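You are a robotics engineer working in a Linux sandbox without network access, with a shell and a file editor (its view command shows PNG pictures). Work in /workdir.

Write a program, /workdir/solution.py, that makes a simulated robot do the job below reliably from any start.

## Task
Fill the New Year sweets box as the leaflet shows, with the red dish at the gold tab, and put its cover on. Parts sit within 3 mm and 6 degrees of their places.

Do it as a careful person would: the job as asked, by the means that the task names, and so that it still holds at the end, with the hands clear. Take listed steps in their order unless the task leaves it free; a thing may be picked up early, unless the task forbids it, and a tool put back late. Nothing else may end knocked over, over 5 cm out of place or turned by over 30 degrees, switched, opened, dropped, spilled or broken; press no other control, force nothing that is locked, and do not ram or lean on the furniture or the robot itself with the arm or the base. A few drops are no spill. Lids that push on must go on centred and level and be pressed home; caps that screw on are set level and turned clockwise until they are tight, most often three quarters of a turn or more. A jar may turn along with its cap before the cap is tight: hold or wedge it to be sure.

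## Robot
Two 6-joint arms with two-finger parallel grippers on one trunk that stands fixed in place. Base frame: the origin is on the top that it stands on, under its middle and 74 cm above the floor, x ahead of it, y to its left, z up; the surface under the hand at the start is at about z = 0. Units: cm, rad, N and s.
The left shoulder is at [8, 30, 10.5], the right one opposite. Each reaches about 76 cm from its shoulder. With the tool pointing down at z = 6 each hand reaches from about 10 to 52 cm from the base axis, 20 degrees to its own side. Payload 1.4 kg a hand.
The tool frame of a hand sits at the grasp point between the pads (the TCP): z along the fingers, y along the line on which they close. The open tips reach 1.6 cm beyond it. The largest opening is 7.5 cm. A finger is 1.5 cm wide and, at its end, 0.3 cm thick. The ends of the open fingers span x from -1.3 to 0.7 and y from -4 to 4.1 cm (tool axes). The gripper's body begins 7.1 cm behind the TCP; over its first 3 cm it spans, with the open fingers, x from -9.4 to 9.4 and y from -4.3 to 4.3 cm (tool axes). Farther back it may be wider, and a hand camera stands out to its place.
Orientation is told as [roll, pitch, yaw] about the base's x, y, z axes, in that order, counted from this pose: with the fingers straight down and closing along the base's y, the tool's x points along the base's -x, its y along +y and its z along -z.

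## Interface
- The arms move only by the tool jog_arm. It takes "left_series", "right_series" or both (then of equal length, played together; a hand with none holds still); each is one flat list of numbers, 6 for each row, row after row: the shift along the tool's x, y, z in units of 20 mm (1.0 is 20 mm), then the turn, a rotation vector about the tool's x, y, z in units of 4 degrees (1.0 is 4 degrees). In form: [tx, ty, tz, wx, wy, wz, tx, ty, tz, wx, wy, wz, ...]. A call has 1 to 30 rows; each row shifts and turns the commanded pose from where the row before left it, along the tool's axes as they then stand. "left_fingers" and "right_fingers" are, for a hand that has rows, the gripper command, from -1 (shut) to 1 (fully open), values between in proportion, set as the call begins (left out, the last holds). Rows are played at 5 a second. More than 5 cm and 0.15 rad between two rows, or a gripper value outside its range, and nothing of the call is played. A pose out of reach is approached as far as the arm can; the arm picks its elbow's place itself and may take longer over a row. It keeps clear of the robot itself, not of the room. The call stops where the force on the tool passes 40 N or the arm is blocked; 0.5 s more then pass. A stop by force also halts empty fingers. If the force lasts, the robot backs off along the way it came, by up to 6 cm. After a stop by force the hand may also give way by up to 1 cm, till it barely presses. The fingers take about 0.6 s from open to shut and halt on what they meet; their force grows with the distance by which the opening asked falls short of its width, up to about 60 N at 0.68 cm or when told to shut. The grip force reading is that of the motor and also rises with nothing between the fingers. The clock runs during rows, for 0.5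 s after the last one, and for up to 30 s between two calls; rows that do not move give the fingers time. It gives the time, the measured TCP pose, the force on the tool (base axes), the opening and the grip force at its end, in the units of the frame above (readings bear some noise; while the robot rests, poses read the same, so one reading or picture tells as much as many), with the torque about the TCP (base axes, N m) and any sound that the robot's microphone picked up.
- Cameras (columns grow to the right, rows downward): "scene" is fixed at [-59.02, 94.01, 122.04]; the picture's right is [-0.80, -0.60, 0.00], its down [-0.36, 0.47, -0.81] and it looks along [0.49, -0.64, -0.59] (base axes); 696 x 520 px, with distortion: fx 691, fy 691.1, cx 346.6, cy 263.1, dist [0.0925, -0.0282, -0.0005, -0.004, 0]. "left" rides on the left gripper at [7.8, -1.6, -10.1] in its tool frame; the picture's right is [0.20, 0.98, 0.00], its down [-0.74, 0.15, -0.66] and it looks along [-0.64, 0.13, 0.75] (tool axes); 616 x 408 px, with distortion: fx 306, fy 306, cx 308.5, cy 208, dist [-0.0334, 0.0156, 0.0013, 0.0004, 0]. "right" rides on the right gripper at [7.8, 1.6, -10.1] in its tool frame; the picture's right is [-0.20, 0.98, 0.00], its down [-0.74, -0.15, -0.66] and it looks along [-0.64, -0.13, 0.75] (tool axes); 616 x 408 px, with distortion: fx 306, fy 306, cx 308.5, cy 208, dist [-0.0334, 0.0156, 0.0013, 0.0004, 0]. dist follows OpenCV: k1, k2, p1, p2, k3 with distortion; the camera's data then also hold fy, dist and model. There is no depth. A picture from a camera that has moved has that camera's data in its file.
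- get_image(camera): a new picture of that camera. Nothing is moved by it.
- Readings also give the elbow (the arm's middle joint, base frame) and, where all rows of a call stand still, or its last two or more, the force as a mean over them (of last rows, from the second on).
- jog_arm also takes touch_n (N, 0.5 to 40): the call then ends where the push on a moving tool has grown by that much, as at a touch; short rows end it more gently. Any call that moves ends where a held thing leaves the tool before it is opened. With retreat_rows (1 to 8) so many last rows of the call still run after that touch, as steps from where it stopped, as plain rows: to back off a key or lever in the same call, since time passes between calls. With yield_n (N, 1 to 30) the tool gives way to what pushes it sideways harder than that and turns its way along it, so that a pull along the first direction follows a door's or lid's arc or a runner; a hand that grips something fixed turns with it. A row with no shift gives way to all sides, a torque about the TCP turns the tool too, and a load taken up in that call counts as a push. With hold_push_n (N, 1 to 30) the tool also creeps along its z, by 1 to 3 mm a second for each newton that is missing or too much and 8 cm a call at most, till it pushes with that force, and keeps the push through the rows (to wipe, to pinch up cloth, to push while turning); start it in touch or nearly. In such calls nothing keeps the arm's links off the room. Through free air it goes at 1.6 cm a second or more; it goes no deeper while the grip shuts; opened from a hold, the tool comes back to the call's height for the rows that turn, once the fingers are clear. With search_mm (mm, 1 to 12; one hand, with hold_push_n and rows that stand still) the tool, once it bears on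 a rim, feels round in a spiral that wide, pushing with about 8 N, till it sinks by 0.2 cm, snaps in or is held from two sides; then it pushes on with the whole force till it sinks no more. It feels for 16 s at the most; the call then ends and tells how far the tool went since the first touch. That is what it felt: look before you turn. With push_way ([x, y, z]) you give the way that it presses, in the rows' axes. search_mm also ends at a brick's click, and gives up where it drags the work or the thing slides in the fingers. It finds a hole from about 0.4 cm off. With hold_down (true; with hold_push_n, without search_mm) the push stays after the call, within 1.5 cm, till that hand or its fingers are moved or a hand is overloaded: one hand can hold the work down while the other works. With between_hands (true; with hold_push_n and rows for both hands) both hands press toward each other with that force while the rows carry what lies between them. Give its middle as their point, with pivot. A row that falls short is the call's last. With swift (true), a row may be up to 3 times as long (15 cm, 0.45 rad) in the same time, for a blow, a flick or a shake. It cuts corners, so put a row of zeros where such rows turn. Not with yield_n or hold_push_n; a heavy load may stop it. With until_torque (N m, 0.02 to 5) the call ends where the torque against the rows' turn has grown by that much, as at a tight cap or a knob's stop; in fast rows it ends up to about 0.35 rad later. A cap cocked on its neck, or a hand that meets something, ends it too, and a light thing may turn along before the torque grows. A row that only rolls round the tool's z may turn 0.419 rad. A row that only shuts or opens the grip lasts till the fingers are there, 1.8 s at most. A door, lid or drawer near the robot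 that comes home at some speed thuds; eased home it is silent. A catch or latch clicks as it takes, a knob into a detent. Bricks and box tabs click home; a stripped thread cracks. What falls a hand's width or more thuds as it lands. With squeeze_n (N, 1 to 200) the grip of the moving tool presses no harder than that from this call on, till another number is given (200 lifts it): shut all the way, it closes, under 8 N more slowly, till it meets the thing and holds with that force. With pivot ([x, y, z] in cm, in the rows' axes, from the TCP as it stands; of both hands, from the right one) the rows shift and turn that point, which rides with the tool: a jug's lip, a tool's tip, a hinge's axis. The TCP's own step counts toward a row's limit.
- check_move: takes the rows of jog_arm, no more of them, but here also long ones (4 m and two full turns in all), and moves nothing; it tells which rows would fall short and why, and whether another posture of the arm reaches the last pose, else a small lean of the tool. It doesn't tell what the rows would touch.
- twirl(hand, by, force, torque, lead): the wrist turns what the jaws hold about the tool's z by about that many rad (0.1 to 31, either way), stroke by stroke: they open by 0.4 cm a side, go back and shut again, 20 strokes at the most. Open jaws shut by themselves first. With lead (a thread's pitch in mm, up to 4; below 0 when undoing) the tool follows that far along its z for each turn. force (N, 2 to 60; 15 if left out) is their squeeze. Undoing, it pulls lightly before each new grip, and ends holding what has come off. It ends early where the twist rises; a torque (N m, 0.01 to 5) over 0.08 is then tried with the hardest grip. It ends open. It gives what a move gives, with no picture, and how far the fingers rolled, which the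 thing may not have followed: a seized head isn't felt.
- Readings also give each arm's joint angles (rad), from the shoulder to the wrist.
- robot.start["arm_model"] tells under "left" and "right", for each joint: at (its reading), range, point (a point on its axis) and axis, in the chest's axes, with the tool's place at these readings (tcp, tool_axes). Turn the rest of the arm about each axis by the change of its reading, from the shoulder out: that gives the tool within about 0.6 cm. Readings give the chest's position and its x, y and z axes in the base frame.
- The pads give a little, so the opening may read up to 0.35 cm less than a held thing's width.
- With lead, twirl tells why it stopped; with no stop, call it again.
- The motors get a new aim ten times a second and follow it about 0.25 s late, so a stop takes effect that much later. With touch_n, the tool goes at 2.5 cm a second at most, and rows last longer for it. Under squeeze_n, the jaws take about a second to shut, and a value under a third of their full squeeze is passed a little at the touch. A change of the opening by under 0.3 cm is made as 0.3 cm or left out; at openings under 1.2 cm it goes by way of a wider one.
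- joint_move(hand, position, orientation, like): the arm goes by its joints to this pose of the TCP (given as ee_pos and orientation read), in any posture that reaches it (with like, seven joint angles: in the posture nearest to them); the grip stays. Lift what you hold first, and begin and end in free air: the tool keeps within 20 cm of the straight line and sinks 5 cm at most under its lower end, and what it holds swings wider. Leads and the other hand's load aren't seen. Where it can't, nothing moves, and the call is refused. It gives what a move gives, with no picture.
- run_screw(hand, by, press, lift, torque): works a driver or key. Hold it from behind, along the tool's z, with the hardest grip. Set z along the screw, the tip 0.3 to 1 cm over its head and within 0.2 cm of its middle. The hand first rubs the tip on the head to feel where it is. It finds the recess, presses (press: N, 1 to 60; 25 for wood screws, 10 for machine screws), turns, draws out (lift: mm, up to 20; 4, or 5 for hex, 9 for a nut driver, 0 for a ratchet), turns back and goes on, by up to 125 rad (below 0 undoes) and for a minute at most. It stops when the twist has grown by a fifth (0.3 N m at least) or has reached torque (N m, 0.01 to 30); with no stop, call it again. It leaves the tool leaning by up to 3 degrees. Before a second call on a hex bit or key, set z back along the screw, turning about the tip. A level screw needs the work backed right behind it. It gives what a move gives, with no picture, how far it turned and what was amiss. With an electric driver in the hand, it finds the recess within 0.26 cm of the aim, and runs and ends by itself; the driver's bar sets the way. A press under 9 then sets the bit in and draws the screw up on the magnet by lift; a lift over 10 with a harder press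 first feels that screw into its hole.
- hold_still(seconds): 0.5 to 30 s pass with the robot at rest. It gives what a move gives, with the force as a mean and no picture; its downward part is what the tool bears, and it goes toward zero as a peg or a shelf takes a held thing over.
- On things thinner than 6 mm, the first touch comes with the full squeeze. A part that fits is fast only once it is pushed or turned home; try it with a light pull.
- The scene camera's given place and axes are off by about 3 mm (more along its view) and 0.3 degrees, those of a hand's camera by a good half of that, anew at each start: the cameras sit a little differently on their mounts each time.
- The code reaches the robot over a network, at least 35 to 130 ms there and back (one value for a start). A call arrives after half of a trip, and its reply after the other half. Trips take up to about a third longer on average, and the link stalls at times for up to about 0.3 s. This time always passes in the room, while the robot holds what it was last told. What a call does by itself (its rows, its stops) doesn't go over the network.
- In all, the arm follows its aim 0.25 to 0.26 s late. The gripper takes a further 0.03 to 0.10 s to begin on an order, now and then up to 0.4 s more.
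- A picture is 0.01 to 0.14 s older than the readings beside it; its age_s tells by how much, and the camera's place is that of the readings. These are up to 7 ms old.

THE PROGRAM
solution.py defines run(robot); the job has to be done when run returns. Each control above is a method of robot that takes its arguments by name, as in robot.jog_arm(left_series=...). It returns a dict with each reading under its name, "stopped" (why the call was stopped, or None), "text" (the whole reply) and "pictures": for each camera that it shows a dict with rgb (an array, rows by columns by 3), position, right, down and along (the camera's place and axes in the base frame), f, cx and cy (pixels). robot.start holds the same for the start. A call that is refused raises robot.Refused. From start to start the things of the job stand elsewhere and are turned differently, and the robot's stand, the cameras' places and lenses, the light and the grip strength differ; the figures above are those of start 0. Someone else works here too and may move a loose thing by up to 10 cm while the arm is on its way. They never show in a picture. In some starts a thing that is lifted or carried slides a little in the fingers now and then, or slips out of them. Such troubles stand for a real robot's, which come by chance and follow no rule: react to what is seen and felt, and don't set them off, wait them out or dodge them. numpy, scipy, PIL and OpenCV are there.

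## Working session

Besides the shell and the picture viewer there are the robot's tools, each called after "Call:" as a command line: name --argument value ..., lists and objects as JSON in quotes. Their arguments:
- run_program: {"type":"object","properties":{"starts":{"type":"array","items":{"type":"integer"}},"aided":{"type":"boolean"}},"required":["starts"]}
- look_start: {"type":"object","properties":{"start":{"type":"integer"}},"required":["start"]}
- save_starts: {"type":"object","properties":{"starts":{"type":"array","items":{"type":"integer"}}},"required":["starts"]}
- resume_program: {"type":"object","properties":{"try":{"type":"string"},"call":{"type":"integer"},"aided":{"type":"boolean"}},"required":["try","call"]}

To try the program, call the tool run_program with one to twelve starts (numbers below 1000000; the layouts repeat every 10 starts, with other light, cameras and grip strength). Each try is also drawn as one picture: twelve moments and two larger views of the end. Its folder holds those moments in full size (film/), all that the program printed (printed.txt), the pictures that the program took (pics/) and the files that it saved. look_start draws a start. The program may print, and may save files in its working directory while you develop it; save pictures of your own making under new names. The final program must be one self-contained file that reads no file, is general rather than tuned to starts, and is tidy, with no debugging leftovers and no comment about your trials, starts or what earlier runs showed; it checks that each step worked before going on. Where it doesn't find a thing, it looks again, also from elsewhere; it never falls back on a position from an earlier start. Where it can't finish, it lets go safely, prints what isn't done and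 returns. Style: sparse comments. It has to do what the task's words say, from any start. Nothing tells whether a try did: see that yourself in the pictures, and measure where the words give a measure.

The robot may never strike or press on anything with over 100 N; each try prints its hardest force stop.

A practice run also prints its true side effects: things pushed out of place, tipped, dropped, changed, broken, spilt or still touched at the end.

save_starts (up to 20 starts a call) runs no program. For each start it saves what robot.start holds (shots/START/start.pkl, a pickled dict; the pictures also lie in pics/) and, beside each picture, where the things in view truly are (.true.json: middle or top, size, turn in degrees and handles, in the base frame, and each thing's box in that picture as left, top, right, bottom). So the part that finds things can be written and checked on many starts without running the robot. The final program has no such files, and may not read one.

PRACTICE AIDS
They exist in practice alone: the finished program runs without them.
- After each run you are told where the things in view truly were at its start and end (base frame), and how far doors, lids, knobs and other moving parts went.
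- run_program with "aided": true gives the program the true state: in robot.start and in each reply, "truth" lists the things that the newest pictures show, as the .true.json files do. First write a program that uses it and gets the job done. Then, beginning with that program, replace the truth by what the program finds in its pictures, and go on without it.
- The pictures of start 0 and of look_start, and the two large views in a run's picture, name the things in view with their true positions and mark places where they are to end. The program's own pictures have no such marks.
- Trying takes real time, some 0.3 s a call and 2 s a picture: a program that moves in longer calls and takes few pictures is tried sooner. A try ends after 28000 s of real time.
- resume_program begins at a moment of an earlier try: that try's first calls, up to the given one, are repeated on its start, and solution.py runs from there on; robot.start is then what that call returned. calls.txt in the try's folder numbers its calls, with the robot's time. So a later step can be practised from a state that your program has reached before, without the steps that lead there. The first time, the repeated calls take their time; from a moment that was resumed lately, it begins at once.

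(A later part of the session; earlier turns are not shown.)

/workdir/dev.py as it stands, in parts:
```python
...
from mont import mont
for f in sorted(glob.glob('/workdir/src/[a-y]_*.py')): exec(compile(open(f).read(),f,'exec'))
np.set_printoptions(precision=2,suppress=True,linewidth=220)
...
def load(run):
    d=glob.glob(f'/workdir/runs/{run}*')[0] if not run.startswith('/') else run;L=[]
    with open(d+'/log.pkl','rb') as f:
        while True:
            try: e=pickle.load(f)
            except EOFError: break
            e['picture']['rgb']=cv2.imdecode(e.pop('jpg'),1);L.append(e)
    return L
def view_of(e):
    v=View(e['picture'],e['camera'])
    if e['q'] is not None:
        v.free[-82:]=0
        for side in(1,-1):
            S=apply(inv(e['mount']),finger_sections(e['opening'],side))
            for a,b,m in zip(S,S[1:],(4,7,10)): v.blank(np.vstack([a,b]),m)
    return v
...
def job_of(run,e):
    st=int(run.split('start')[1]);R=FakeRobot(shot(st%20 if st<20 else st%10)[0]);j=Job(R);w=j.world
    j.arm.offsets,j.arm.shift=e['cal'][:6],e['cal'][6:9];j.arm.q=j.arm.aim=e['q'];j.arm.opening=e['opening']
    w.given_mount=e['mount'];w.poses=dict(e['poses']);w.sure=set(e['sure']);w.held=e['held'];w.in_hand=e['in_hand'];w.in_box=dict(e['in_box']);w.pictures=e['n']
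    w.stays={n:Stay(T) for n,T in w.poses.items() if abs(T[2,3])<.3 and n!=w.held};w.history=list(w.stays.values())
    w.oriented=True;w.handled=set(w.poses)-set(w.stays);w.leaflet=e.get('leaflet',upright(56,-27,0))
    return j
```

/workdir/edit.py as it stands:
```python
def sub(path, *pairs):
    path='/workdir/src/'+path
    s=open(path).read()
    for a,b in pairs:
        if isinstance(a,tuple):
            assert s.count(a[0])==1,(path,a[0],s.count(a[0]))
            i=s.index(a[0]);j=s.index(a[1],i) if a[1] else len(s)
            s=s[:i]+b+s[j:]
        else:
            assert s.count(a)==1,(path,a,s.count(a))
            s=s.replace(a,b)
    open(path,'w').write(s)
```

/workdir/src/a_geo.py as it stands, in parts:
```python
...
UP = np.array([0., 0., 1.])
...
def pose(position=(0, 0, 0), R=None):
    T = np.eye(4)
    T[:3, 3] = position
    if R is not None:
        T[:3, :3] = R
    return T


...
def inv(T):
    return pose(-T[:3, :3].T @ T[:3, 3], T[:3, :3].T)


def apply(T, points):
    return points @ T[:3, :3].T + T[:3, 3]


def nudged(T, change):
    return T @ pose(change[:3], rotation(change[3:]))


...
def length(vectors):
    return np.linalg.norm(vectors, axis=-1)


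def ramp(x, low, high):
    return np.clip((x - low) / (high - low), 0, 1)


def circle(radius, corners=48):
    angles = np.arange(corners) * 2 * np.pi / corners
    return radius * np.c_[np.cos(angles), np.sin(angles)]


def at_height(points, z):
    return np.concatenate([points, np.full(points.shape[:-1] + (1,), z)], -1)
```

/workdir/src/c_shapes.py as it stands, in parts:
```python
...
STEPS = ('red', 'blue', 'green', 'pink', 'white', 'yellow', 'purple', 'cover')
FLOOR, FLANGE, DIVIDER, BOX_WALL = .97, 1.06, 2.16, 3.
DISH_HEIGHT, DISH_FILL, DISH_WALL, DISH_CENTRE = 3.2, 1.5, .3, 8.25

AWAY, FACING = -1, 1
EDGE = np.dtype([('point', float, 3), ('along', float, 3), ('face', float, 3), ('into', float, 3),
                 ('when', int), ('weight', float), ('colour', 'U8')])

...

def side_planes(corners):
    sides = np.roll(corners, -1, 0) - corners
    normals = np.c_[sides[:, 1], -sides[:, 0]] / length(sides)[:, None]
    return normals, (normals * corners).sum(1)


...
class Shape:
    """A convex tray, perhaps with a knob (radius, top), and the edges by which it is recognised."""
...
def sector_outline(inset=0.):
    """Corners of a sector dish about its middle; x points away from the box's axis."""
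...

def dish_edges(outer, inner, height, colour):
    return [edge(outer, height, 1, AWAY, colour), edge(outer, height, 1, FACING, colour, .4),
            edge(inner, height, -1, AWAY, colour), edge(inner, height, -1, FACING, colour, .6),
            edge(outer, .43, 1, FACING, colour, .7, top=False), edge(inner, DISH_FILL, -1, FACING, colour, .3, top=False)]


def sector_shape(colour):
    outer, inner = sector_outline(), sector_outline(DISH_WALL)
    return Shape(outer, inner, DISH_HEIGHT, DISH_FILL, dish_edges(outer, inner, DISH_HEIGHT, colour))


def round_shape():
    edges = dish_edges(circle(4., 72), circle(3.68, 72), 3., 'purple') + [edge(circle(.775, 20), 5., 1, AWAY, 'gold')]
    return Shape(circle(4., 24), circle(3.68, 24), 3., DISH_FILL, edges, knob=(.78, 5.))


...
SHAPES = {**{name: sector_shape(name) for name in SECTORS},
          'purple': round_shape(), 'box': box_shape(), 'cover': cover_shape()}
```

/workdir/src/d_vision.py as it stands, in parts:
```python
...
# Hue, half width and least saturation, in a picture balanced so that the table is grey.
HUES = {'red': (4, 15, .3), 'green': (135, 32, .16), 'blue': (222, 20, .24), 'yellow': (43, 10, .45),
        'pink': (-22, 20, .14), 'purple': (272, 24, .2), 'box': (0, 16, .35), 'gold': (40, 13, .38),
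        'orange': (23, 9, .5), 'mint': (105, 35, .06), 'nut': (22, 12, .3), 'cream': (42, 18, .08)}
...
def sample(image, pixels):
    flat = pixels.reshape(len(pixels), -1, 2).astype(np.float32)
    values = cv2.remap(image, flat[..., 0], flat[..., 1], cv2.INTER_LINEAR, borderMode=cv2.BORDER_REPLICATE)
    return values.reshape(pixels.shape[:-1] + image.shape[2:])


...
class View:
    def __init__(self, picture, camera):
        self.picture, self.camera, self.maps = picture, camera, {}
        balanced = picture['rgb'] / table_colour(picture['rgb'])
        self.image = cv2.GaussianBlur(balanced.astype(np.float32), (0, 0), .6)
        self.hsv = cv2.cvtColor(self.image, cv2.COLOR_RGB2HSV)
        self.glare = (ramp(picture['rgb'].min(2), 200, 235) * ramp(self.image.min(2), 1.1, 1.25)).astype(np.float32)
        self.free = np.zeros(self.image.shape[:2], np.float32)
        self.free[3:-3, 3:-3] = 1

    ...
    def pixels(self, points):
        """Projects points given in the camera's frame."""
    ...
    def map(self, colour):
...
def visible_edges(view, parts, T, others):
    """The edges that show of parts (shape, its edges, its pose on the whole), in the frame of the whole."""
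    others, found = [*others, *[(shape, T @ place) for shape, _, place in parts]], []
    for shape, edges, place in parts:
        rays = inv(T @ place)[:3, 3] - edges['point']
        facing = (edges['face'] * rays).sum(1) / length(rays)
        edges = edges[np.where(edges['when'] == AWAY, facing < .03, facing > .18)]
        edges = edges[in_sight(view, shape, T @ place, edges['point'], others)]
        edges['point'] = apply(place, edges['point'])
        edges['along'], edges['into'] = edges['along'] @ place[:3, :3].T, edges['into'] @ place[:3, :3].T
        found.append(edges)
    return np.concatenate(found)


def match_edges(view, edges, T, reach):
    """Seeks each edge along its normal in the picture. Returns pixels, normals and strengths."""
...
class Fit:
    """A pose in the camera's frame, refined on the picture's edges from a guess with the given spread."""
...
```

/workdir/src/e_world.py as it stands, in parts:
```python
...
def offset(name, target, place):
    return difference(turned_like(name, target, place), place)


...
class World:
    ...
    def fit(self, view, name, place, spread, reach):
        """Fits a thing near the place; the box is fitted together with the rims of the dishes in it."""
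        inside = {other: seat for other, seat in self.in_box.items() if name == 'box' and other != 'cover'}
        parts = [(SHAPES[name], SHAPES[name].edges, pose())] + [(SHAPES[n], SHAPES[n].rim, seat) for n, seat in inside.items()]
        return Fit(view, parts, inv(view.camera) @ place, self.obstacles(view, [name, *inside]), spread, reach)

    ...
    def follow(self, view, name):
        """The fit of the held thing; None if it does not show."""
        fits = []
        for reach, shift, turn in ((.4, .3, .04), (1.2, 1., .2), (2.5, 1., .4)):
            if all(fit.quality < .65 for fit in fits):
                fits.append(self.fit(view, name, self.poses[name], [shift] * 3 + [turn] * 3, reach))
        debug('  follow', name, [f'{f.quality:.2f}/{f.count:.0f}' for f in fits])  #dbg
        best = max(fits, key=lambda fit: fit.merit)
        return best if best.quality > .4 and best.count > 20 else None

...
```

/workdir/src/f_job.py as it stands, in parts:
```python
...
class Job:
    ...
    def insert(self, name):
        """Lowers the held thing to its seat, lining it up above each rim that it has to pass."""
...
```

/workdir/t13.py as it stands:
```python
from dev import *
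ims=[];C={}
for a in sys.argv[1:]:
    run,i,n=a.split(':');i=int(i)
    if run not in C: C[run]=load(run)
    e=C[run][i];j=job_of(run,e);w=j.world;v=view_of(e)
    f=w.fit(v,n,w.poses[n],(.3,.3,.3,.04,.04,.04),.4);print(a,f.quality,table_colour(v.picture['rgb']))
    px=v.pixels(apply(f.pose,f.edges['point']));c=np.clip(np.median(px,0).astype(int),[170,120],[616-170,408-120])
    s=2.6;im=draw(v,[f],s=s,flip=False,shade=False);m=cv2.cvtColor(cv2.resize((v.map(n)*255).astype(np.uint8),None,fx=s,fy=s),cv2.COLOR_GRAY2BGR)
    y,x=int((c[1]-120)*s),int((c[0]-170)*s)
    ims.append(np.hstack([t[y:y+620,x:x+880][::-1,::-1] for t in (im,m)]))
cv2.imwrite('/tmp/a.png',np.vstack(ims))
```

View /tmp/a.png

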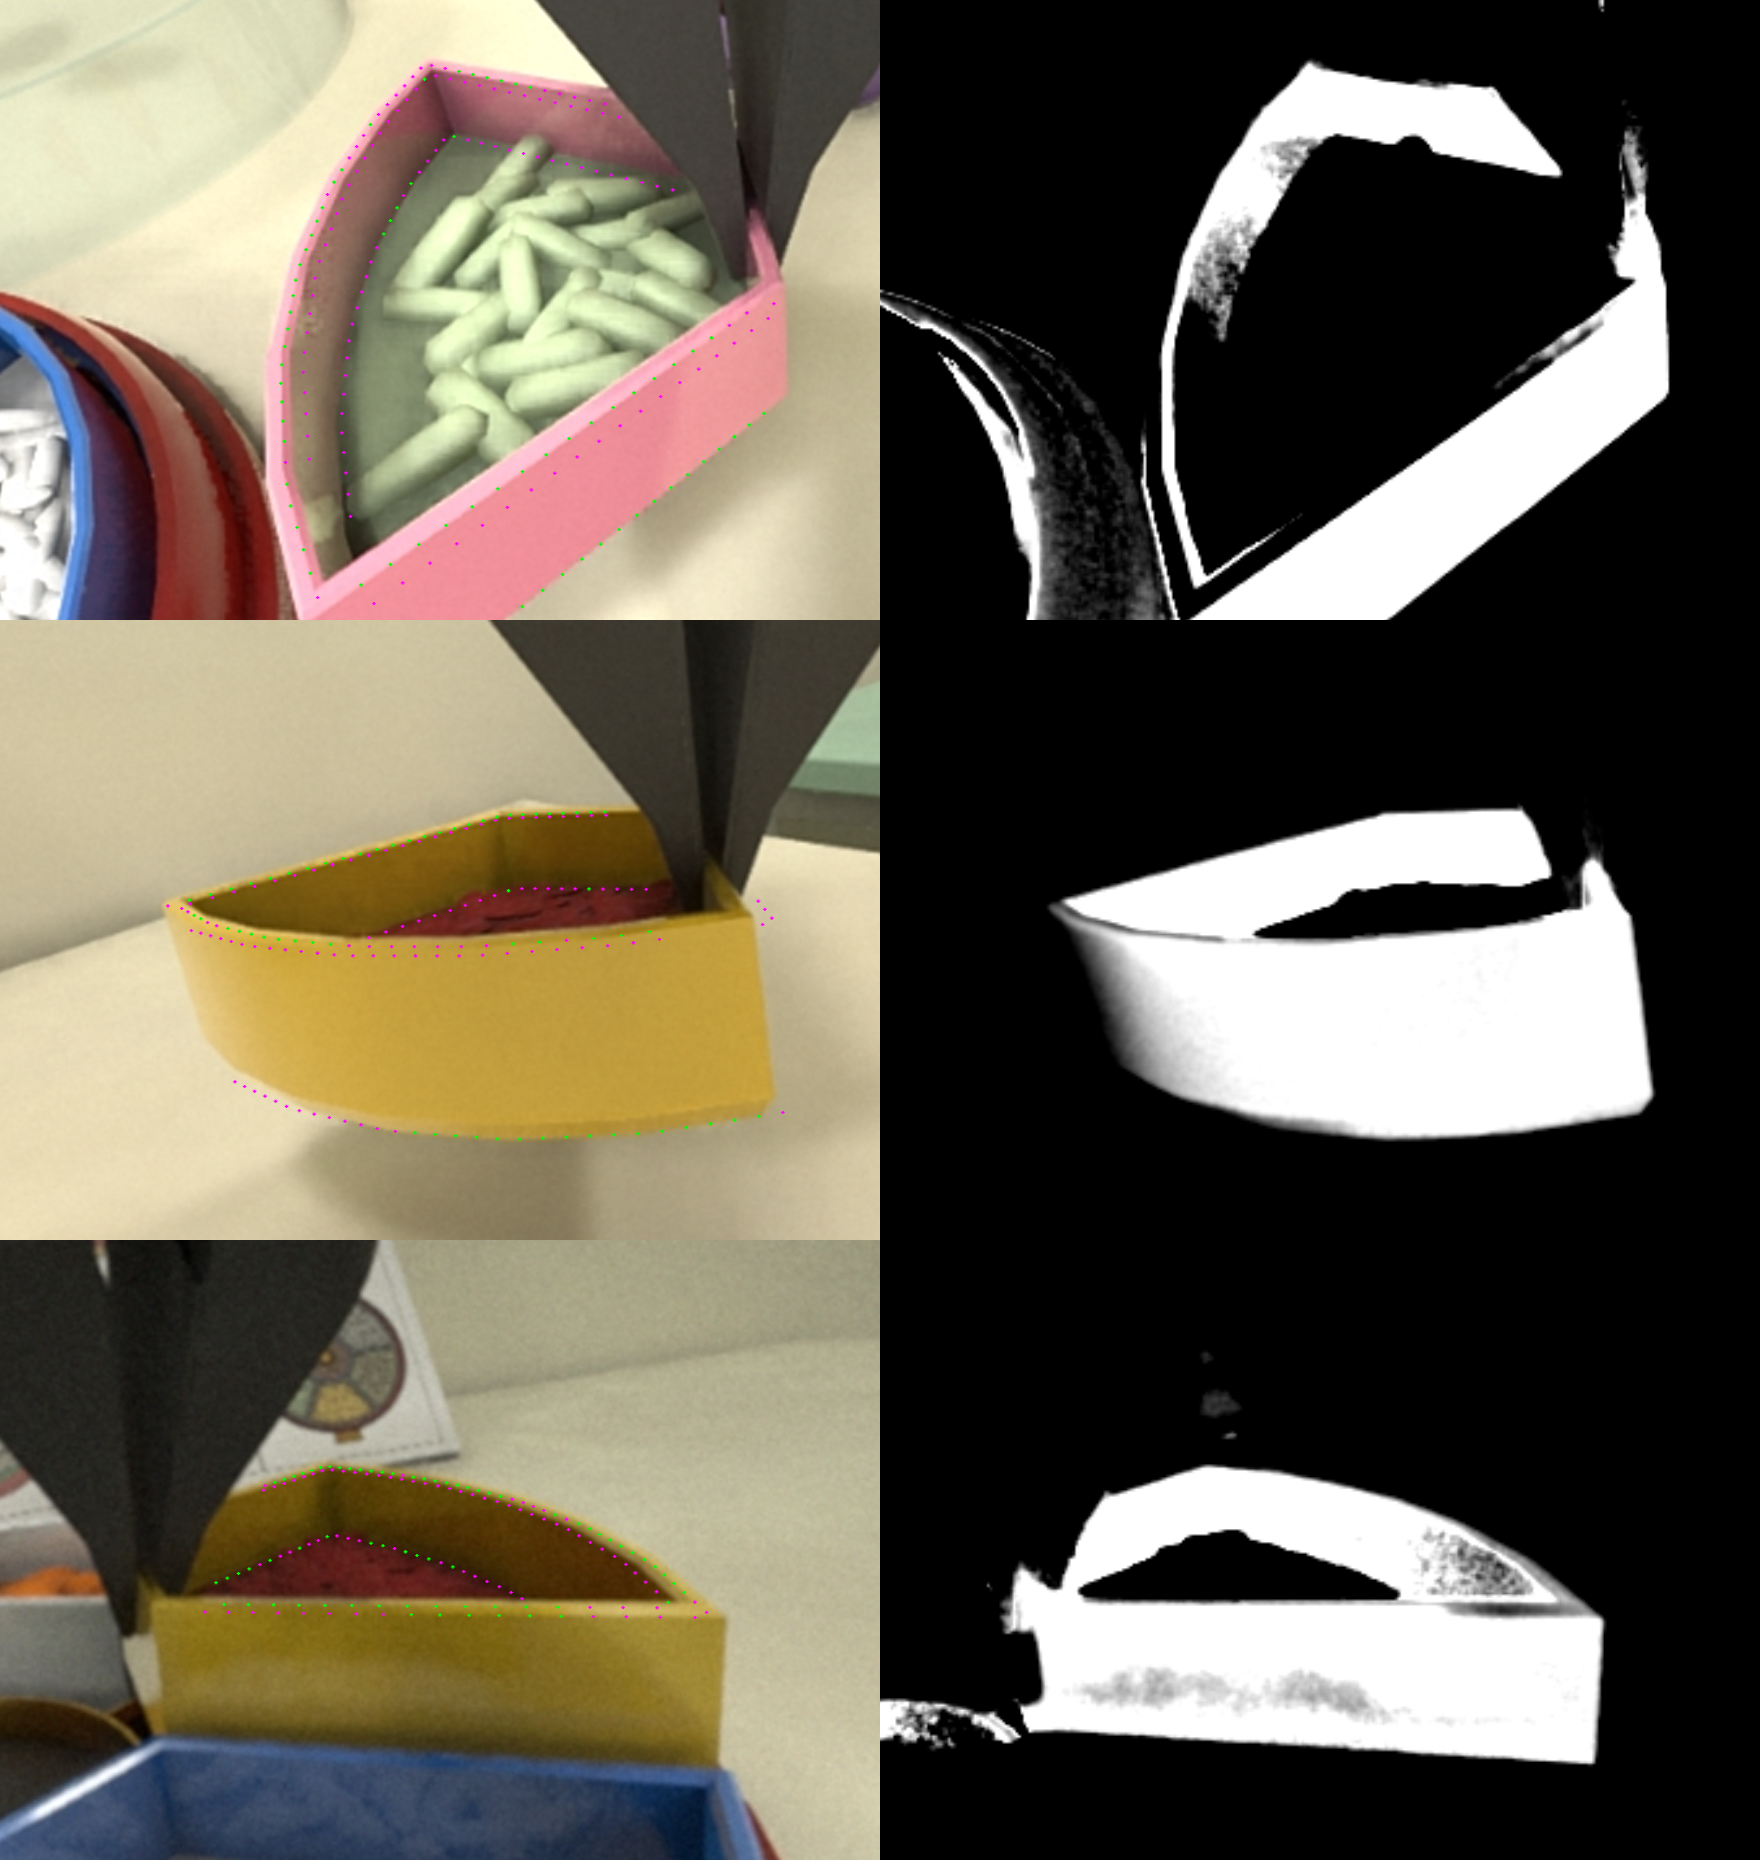

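```bash
cd /workdir; cat > bench2.py <<'EOF'
from dev import *
import os
from multiprocessing import Pool
def collect():
    out=[]
    for d in sorted(glob.glob('runs/01[68]_*')):
        run=os.path.basename(d);L=load(run);ep=[]
        for i,e in enumerate(L+[{}]):
            if e.get('held') in STEPS[:-1] and e['held'] in e['fits']: ep.append((i,e))
            elif ep: out.append((run,ep[:6]));ep=[]
    return out
if not os.path.exists('/tmp/bench2.pkl'): pickle.dump(collect(),open('/tmp/bench2.pkl','wb'))
B=pickle.load(open('/tmp/bench2.pkl','rb'))
import dev
dev.debug=lambda *a:None
def one(k):
    run,ep=B[k];n=ep[0][1]['held'];rng=np.random.default_rng(k);R=[]
    ref=max(ep,key=lambda t:t[1]['fits'][n][1])[1]['fits'][n][0]
    for i,e in ep:
        w=job_of(run,e).world;v=view_of(e)
        for r in range(2):
            w.poses[n]=v.camera@nudged(ref,rng.normal(size=6)*[.15,.15,.15,.015,.015,.015])
            f=w.follow(v,n)
            R.append((f.quality,*offset(n,ref,f.pose)) if f else (0,1,1,1,0,0,0))
    R=np.array(R);dv=R[:,1:]-np.median(R[:,1:],0)
    return n,R[:,0],length(dv[:,:2])*10,np.abs(dv[:,2])*10,np.degrees(np.abs(dv[:,5]))
def bench():
    with Pool(2) as p: R=p.map(one,range(len(B)))
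    for n in STEPS[:-1]:
        r=[np.concatenate([x[j] for x in R if x[0]==n]) for j in (1,2,3,4)]
        print(f'{n:7}',len(r[0]),'q',np.percentile(r[0],[0,10,50]),'xy',np.percentile(r[1],[50,90,97,100]),'z',np.percentile(r[2],[50,90,100]),'yaw',np.percentile(r[3],[50,90,100]))
    print([(B[k][0][4:],B[k][1][0][0],x[0],round(float(x[2].max()),1)) for k,x in enumerate(R) if x[2].max()>2])
if __name__=='__main__':
    cv2.setNumThreads(1);bench()
EOF
time OMP_NUM_THREADS=1 python3 bench2.py
cat > /tmp/e.py <<'EOF'
import sys; sys.path.insert(0,'/workdir')
from edit import sub
sub('c_shapes.py',
(("EDGE = np.dtype(","def side_planes"),'''# An edge counts where the face 'shown' is turned to the eye and the face 'hidden' away; 'into' points into its colour.
EDGE = np.dtype([('point', float, 3), ('along', float, 3), ('shown', float, 3), ('hidden', float, 3), ('into', float, 3),
                 ('weight', float), ('colour', 'U8')])


def edge(corners, z, side, when, colour, weight=1., step=.35, top=True, closed=True, bevel=0.):
    """Samples of a level edge, seen when its side face (outer: 1, inner: -1) is AWAY from or FACING the eye."""
    samples = []
    for a, b in zip(corners, np.roll(corners, -1, 0) if closed else corners[1:]):
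        along = np.r_[(b - a) / length(b - a), 0]
        outward = side * np.cross(along, UP)
        face = np.cos(bevel) * outward + np.sin(bevel) * UP
        faces = (10 * UP, face) if when == AWAY else (face, 0 * UP)
        count = max(1, round(length(b - a) / step))
        samples += [(np.r_[a + (b - a) * (i + .5) / count, z], along, *faces, -outward if top else UP, weight, colour)
                    for i in range(count)]
    return np.array(samples, EDGE)


def corner_edge(outline, index, colour):
    """Samples of a dish's upright corner, seen when it bounds the dish in the picture."""
    before, corner, after = at_height(np.roll(outline, 1 - index, 0)[:3], 0)
    ways = [(end - corner) / length(end - corner) for end in (before, after)]
    faces = [np.cross(UP, ways[0]), np.cross(ways[1], UP)]
    return np.array([(corner + z * UP, UP, faces[i], faces[1 - i], ways[i], 1., colour)
                     for i in range(2) for z in np.linspace(.7, DISH_HEIGHT - .3, 9)], EDGE)


'''),
("    return Shape(outer, inner, DISH_HEIGHT, DISH_FILL, dish_edges(outer, inner, DISH_HEIGHT, colour))",
"    edges = dish_edges(outer, inner, DISH_HEIGHT, colour) + [corner_edge(outer, index, colour) for index in (0, 1, -2, -1)]\n    return Shape(outer, inner, DISH_HEIGHT, DISH_FILL, edges)"))
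sub('d_vision.py',
("""        facing = (edges['face'] * rays).sum(1) / length(rays)
        edges = edges[np.where(edges['when'] == AWAY, facing < .03, facing > .18)]
""","""        rays /= length(rays)[:, None]
        edges = edges[((edges['shown'] * rays).sum(1) > .18) & ((edges['hidden'] * rays).sum(1) < .03)]
"""),
("""        self.hsv = cv2.cvtColor(self.image, cv2.COLOR_RGB2HSV)
""","""        unclipped = self.image * (1 + .1 * ramp(picture['rgb'].astype(np.float32), 244, 254))
        self.hsv = cv2.cvtColor(unclipped, cv2.COLOR_RGB2HSV)
"""))
EOF
python3 /tmp/e.py;  OMP_NUM_THREADS=1 python3 bench2.py
```

```text
red     148 q [0.65 0.76 0.84] xy [0.11 1.17 2.17 3.18] z [0.12 1.12 2.58] yaw [0.06 0.46 1.99]
blue    158 q [0.67 0.8  0.89] xy [0.3  0.92 1.18 3.16] z [0.22 1.04 6.67] yaw [0.04 0.32 0.82]
green   152 q [0.58 0.66 0.76] xy [0.18 1.08 1.45 2.78] z [0.19 1.05 3.16] yaw [0.1  0.27 1.31]
pink    154 q [0.   0.67 0.87] xy [ 0.1   0.71  1.86 14.15] z [ 0.08  0.81 17.62] yaw [0.04 0.14 0.66]
white   152 q [0.6  0.69 0.85] xy [0.08 0.78 2.13 2.66] z [0.08 1.44 7.19] yaw [0.03 0.19 0.79]
yellow  196 q [0.46 0.62 0.85] xy [ 0.3   2.76  4.67 11.45] z [0.21 0.97 5.77] yaw [0.1  0.88 9.55]
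purple  140 q [0.72 0.76 0.8 ] xy [0.06 0.17 0.24 0.96] z [0.03 0.12 4.92] yaw [0. 0. 0.]
[('start20', 35, 'green', 2.4), ('start20', 43, 'pink', 2.6), ('start20', 63, 'yellow', 2.6), ('start22', 57, 'yellow', 7.6), ('start22', 61, 'yellow', 5.7), ('start24', 11, 'red', 2.2), ('start24', 32, 'pink', 5.1), ('start24', 47, 'yellow', 3.6), ('start26', 21, 'blue', 2.3), ('start26', 38, 'pink', 2.1), ('start26', 45, 'white', 2.5), ('start27', 16, 'red', 3.2), ('start27', 61, 'yellow', 4.2), ('start28', 20, 'blue', 3.2), ('start28', 57, 'yellow', 2.8), ('start28', 61, 'yellow', 4.2), ('start30', 57, 'yellow', 4.6), ('start32', 67, 'yellow', 5.2), ('start33', 12, 'red', 2.4), ('start33', 27, 'green', 2.8), ('start33', 36, 'pink', 14.1), ('start33', 68, 'white', 2.7), ('start33', 78, 'yellow', 11.5), ('start33', 82, 'yellow', 2.9), ('start34', 42, 'white', 2.3), ('start34', 49, 'yellow', 6.9), ('start35', 55, 'yellow', 4.4)]
red     148 q [0.64 0.76 0.84] xy [0.09 0.97 1.79 2.38] z [0.08 0.95 2.59] yaw [0.04 0.29 1.74]
blue    158 q [0.66 0.78 0.9 ] xy [0.17 0.74 0.96 1.22] z [0.15 0.83 4.84] yaw [0.04 0.26 0.82]
green   152 q [0.58 0.67 0.76] xy [0.2  1.25 1.57 2.9 ] z [0.15 1.02 2.4 ] yaw [0.05 0.27 1.31]
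pink    154 q [0.45 0.71 0.87] xy [0.07 0.71 2.45 3.41] z [0.02 1.28 8.29] yaw [0.03 0.29 1.72]
white   152 q [0.62 0.68 0.84] xy [0.05 0.78 1.61 2.59] z [0.04 1.22 7.23] yaw [0.03 0.15 0.89]
yellow  196 q [0.   0.63 0.86] xy [ 0.2   2.48  4.92 13.52] z [0.12 1.05 9.24] yaw [0.05 0.55 4.27]
purple  140 q [0.72 0.76 0.8 ] xy [0.06 0.17 0.24 0.96] z [0.03 0.12 4.92] yaw [0. 0. 0.]
[('start20', 35, 'green', 2.6), ('start20', 43, 'pink', 2.6), ('start20', 63, 'yellow', 2.6), ('start22', 57, 'yellow', 4.6), ('start22', 61, 'yellow', 4.4), ('start24', 32, 'pink', 3.1), ('start24', 47, 'yellow', 5.0), ('start26', 38, 'pink', 2.1), ('start26', 45, 'white', 2.5), ('start26', 53, 'yellow', 2.5), ('start28', 57, 'yellow', 2.8), ('start28', 61, 'yellow', 5.1), ('start30', 28, 'green', 2.9), ('start30', 57, 'yellow', 4.8), ('start32', 67, 'yellow', 13.5), ('start33', 12, 'red', 2.4), ('start33', 42, 'pink', 3.4), ('start33', 49, 'pink', 3.1), ('start33', 68, 'white', 2.6), ('start33', 78, 'yellow', 3.2), ('start33', 82, 'yellow', 3.6), ('start34', 49, 'yellow', 7.5), ('start35', 55, 'yellow', 2.2), ('start35', 61, 'yellow', 3.2)]
real	0m32.527s
user	0m53.271s
sys	0m2.011s
```

```bash
cd /workdir; cat > tune2.py <<'EOF'
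import bench2,cv2,dev
cv2.setNumThreads(1)
bench2.B[:]=[b for b in bench2.B if b[1][0][1]['held']=='yellow']
dev.STEPS=bench2.STEPS=('yellow','x')
for h in ((43,10,.45),(43,12,.35),(43,13,.27),(43,15,.2)):
    dev.HUES['yellow']=h;print(h);bench2.bench()
EOF
OMP_NUM_THREADS=1 python3 tune2.py; python3 t13.py 018_start32:68:yellow 018_start34:50:yellow 016_start22:62:yellow
```

```text
(43, 10, 0.45)
yellow  196 q [0.   0.63 0.85] xy [0.19 2.39 6.04 7.63] z [ 0.15  1.07 10.44] yaw [0.06 0.81 2.57]
[('start22', 57, 'yellow', 4.3), ('start24', 47, 'yellow', 7.0), ('start26', 53, 'yellow', 6.2), ('start28', 57, 'yellow', 2.6), ('start28', 61, 'yellow', 5.0), ('start30', 57, 'yellow', 4.6), ('start32', 67, 'yellow', 7.6), ('start33', 78, 'yellow', 2.0), ('start33', 82, 'yellow', 3.5), ('start34', 49, 'yellow', 6.2)]
(43, 12, 0.35)
yellow  196 q [0.42 0.63 0.89] xy [0.25 2.56 6.61 8.73] z [0.16 1.47 9.42] yaw [0.06 0.76 5.56]
[('start20', 63, 'yellow', 2.6), ('start22', 57, 'yellow', 5.8), ('start24', 47, 'yellow', 8.3), ('start26', 53, 'yellow', 5.4), ('start26', 57, 'yellow', 5.1), ('start28', 57, 'yellow', 2.5), ('start28', 61, 'yellow', 2.2), ('start29', 48, 'yellow', 2.2), ('start31', 53, 'yellow', 8.7), ('start32', 67, 'yellow', 7.1), ('start33', 78, 'yellow', 4.6), ('start34', 49, 'yellow', 7.8), ('start35', 55, 'yellow', 6.5)]
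(43, 13, 0.27)
yellow  196 q [0.   0.63 0.91] xy [0.27 2.82 6.45 9.17] z [ 0.2   1.43 10.73] yaw [0.06 0.64 7.3 ]
[('start20', 63, 'yellow', 2.5), ('start22', 57, 'yellow', 2.7), ('start24', 47, 'yellow', 8.1), ('start26', 53, 'yellow', 3.9), ('start26', 57, 'yellow', 2.9), ('start27', 61, 'yellow', 2.4), ('start28', 61, 'yellow', 2.1), ('start29', 48, 'yellow', 2.2), ('start31', 53, 'yellow', 5.3), ('start32', 67, 'yellow', 9.2), ('start33', 78, 'yellow', 4.2), ('start34', 49, 'yellow', 8.3), ('start35', 55, 'yellow', 6.6)]
(43, 15, 0.2)
yellow  196 q [0.41 0.61 0.93] xy [0.23 2.01 4.81 8.2 ] z [0.16 1.32 9.45] yaw [0.05 0.54 5.13]
[('start20', 63, 'yellow', 2.5), ('start22', 57, 'yellow', 3.1), ('start24', 47, 'yellow', 8.2), ('start26', 53, 'yellow', 3.9), ('start26', 57, 'yellow', 2.9), ('start27', 61, 'yellow', 2.4), ('start28', 57, 'yellow', 4.6), ('start29', 48, 'yellow', 2.1), ('start31', 53, 'yellow', 8.1), ('start34', 49, 'yellow', 8.0)]
018_start32:68:yellow 0.23236514522821575 [203.91 195.   161.52]
018_start34:50:yellow 0.6458504519309777 [184.6  181.   150.83]
016_start22:62:yellow 0.8121165644171786 [224.67 221.   188.11]
```

View /tmp/a.png

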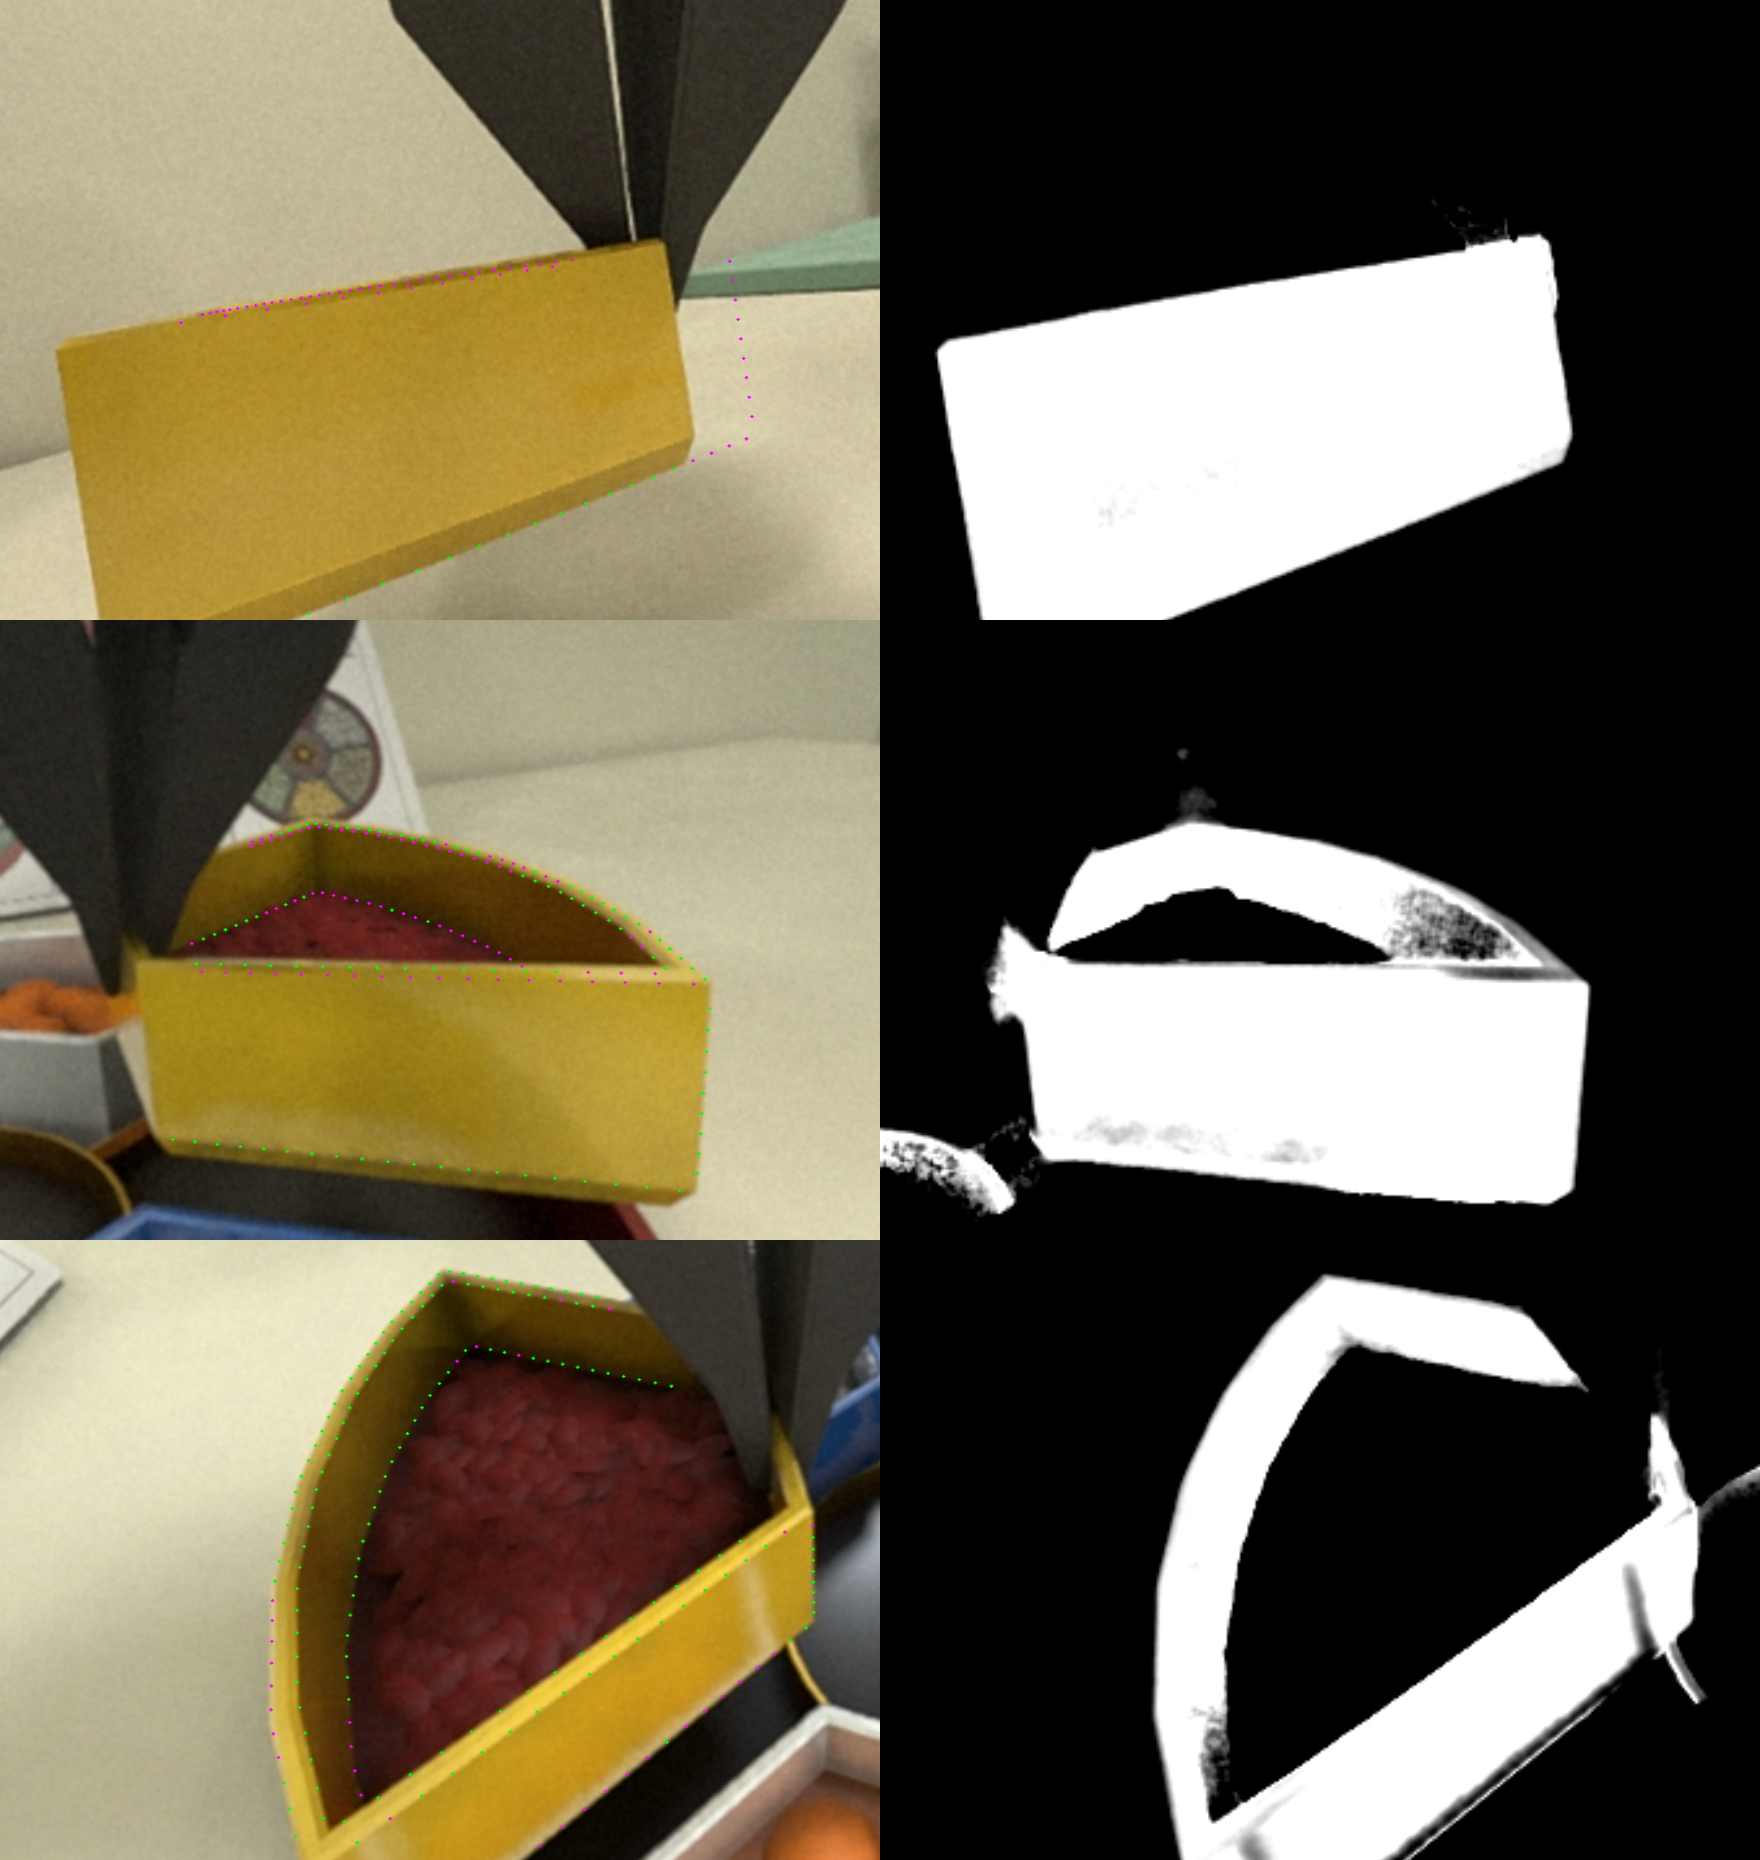

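```bash
cd /workdir; cat > /tmp/e.py <<'EOF'
import sys; sys.path.insert(0,'/workdir')
from edit import sub
sub('c_shapes.py',
(("def dish_edges(","def round_shape"),'''def dish_edges(outer, inner, sole, height, colour):
    foot = edge(outer, .43, 1, FACING, colour, .7, top=False)
    foot['hidden'] = .7 * (foot['shown'] - UP) * .25
    return [edge(outer, height, 1, AWAY, colour), edge(outer, height, 1, FACING, colour, .4),
            edge(inner, height, -1, AWAY, colour), edge(inner, height, -1, FACING, colour, .6),
            edge(inner, DISH_FILL, -1, FACING, colour, .3, top=False),
            foot, edge(sole, 0, 1, FACING, colour, .7, top=False, bevel=-.7)]


def sector_shape(colour):
    outer, inner = sector_outline(), sector_outline(DISH_WALL)
    edges = dish_edges(outer, inner, sector_outline(INSET), DISH_HEIGHT, colour)
    return Shape(outer, inner, DISH_HEIGHT, DISH_FILL, edges + [corner_edge(outer, index, colour) for index in (0, 1, -2, -1)])


'''),
("dish_edges(circle(4., 72), circle(3.68, 72), 3., 'purple')","dish_edges(circle(4., 72), circle(3.68, 72), circle(4. - INSET, 72), 3., 'purple')"),
("AWAY, FACING = -1, 1\n","AWAY, FACING = -1, 1\nINSET = .3\n"))
EOF
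python3 /tmp/e.py; cat > t14.py <<'EOF'
from bench2 import *
# where does the sole edge lie?
for run,ep in B:
  for i,e in ep[:1]:
    n=e['held']
    w=job_of(run,e).world;v=view_of(e);S=SHAPES[n]
    keep=S.edges['point'][:,2]>.5
    f=Fit(v,[(S,S.edges[keep],pose())],e['fits'][n][0],[],(.3,.3,.3,.04,.04,.04),.4)
    eye=inv(f.pose)[:3,3];out=[]
    for z in (.43,0):
        E=S.edges[np.abs(S.edges['point'][:,2]-z)<.01].copy();E['hidden']=0
        if z==0: E['shown']=E['shown']*[1,1,0]
        rays=eye-E['point'];rays/=length(rays)[:,None];h=E['shown']/length(E['shown'])[:,None]
        fo=(h*rays).sum(1);k=(fo>.4)&(sample(v.free,v.pixels(apply(f.pose,E['point'])))>.9)
        if k.sum()<8: break
        E=E[k];found,normal,s=match_edges(v,E,f.pose,7);m=((found-v.pixels(apply(f.pose,E['point'])))*normal).sum(1)
        out+=[np.degrees(np.median(np.arctan2(rays[k,2],fo[k]))),np.median(m)*length(f.pose[:3,3])/30.6,np.median(s)]
    if len(out)==6 and f.quality>.7: print(n,np.array(out))
EOF
python3 t14.py | sort -k2,3 | awk '{print}' | head -70
```

```text
green [45.77  0.03  1.   46.18  1.24  1.  ]
red [47.14 -0.07  1.   47.5   0.99  1.  ]
green [48.55  0.07  1.   48.84  0.92  1.  ]
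yellow [50.97  0.52  0.88 51.32  0.97  0.88]
yellow [52.27  0.57  0.93 52.56  0.84  0.95]
yellow [53.93  0.03  0.8  54.29  0.32  0.83]
yellow [54.    0.72  0.92 54.04  0.85  0.95]
purple [56.7  -0.19  1.   57.1  -0.48  1.  ]
purple [57.01 -0.14  1.   57.38 -0.48  1.  ]
red [57.27  0.33  1.   57.47  0.12  1.  ]
purple [57.48 -0.12  1.   57.77 -0.49  1.  ]
green [57.61  0.4   1.   57.52  0.11  0.98]
purple [57.62 -0.15  1.   57.53 -0.55  1.  ]
purple [57.65 -0.08  1.   57.55 -0.47  1.  ]
red [57.67  0.57  1.   57.57  0.25  1.  ]
purple [57.79 -0.12  1.   57.69 -0.51  1.  ]
purple [57.93 -0.18  1.   57.83 -0.55  1.  ]
purple [57.94 -0.1   1.   57.83 -0.5   1.  ]
yellow [58.08  0.4   0.92 57.96 -0.35  0.81]
purple [58.33 -0.16  1.   58.21 -0.62  1.  ]
red [58.34  0.48  1.   58.22  0.09  0.99]
purple [58.61 -0.06  1.   58.79 -0.6   1.  ]
purple [58.68 -0.13  1.   59.   -0.68  1.  ]
purple [59.07 -0.15  1.   58.92 -0.7   1.  ]
red [59.39  0.58  0.97 59.23  0.12  0.99]
green [59.48  0.49  1.   59.32 -0.07  1.  ]
yellow [63.54  0.06  0.61 63.22 -1.    0.63]
yellow [65.02 -0.07  0.59 64.63 -1.26  0.59]
white [65.14  0.31  1.   64.77 -0.82  1.  ]
green [65.31  0.36  0.86 64.94 -0.77  0.98]
white [65.34  0.44  1.   64.96 -0.76  1.  ]
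green [65.53  0.32  0.58 65.16 -0.84  0.78]
green [65.9   0.29  0.91 65.52 -0.89  0.91]
blue [66.31 -0.16  0.73 65.92 -1.34  0.71]
```

```bash
cd /workdir; sed -i 's/^INSET = .3/INSET = .43/' src/c_shapes.py; sed -i 's/f.quality>.7/f.quality>.45 and out[0]<45/; s/ep\[:1\]/ep[:2]/' t14.py; python3 t14.py | sort -k2,3
```

```text
yellow [19.12  0.01  0.73 20.8  -3.14  0.  ]
yellow [21.37 -1.67  1.   22.76  1.94  1.  ]
yellow [22.97  0.25  1.   24.26 -0.93  0.68]
yellow [31.92 -0.11  0.99 32.56  1.75  1.  ]
yellow [31.96 -0.05  0.99 32.69  1.84  0.99]
yellow [32.03 -0.17  0.48 32.76 -1.83  0.8 ]
yellow [32.57  0.23  1.   33.17 -1.25  1.  ]
yellow [32.96 -0.55  0.77 34.76  1.34  0.8 ]
yellow [33.54 -0.55  0.8  34.08  1.19  0.77]
yellow [34.57  0.19  0.99 35.06 -1.25  1.  ]
yellow [36.43 -1.06  0.75 37.07  0.17  0.74]
yellow [36.71 -0.8   0.68 37.35  0.51  0.7 ]
yellow [36.92 -0.11  0.7  37.77  1.14  0.69]
yellow [36.99 -0.09  0.64 37.84  0.73  0.64]
```

```bash
cd /workdir; cat > /tmp/e.py <<'EOF'
import sys; sys.path.insert(0,'/workdir')
from edit import sub
sub('c_shapes.py',
("\nINSET = .43\n","\n"),
("DISH_HEIGHT, DISH_FILL, DISH_WALL, DISH_CENTRE = 3.2, 1.5, .3, 8.25","DISH_HEIGHT, DISH_FILL, DISH_WALL, DISH_CHAMFER, DISH_CENTRE = 3.2, 1.5, .3, .43, 8.25"),
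("edge(outer, .43, 1, FACING","edge(outer, DISH_CHAMFER, 1, FACING"),
("foot['hidden'] = .7 * (foot['shown'] - UP) * .25","foot['hidden'] = (foot['shown'] - UP) / 5"),
("bevel=-.7)","bevel=-.785)"),("sector_outline(INSET)","sector_outline(DISH_CHAMFER)"),("circle(4. - INSET, 72)","circle(4. - DISH_CHAMFER, 72)"))
sub('e_world.py',
("        best = max(fits, key=lambda fit: fit.merit)\n","        best = max(fits, key=lambda fit: fit.merit * (1.2 if fit is fits[0] else 1))\n"))
sub('d_vision.py',("'yellow': (43, 10, .45)","'yellow': (43, 11, .38)"))
EOF
python3 /tmp/e.py;  OMP_NUM_THREADS=1 python3 bench2.py; sed -n 1,30p t6.py; ls t*.py
```

```text
red     148 q [0.64 0.76 0.84] xy [0.09 0.97 1.77 2.38] z [0.08 0.95 2.59] yaw [0.04 0.29 1.74]
blue    158 q [0.66 0.78 0.9 ] xy [0.17 0.74 0.96 1.22] z [0.15 0.83 4.84] yaw [0.04 0.26 0.82]
green   152 q [0.58 0.67 0.76] xy [0.2  1.27 1.57 2.9 ] z [0.15 0.98 2.4 ] yaw [0.05 0.28 1.3 ]
pink    154 q [0.43 0.71 0.87] xy [0.07 0.71 2.18 3.41] z [0.02 1.28 8.29] yaw [0.03 0.29 1.72]
white   152 q [0.62 0.68 0.84] xy [0.05 0.78 1.61 2.57] z [0.04 1.22 7.23] yaw [0.03 0.14 0.89]
yellow  196 q [0.   0.61 0.88] xy [ 0.18  2.13  3.71 12.2 ] z [ 0.14  1.23 10.02] yaw [0.06 0.83 4.14]
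purple  140 q [0.72 0.76 0.8 ] xy [0.06 0.17 0.24 0.96] z [0.03 0.12 4.92] yaw [0. 0. 0.]
[('start20', 35, 'green', 2.5), ('start20', 43, 'pink', 2.6), ('start20', 63, 'yellow', 2.6), ('start22', 57, 'yellow', 12.2), ('start24', 32, 'pink', 3.1), ('start24', 47, 'yellow', 3.2), ('start26', 38, 'pink', 2.1), ('start26', 45, 'white', 2.5), ('start26', 53, 'yellow', 4.0), ('start27', 61, 'yellow', 4.1), ('start28', 57, 'yellow', 2.9), ('start28', 61, 'yellow', 5.2), ('start29', 48, 'yellow', 2.0), ('start30', 28, 'green', 2.9), ('start32', 67, 'yellow', 9.1), ('start33', 12, 'red', 2.4), ('start33', 42, 'pink', 3.4), ('start33', 49, 'pink', 3.1), ('start33', 68, 'white', 2.6), ('start33', 78, 'yellow', 2.2), ('start33', 82, 'yellow', 3.7), ('start34', 49, 'yellow', 2.3), ('start35', 61, 'yellow', 3.1)]
from dev import *
for run,i in(('011_start3',12),('011_start1',8)):
  L=load(run);j=job_of(run,L[i])
  for name in STEPS:
    t=time.time()
    try: T,spot=j.plan(name)
    except Trouble as e: print(name,e);continue
    g=inv(j.world.poses[name])@T
    print('   ->',name,g[:3,3],round(np.degrees(np.arccos(-g[2,2]))),None if spot is None else spot[:2,3],round(time.time()-t,1))
t1.py
t10.py
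t11.py
t12.py
t13.py
t14.py
t2.py
t3.py
t4.py
t5.py
t6.py
t7.py
t8.py
t9.py
tune.py
tune2.py
```

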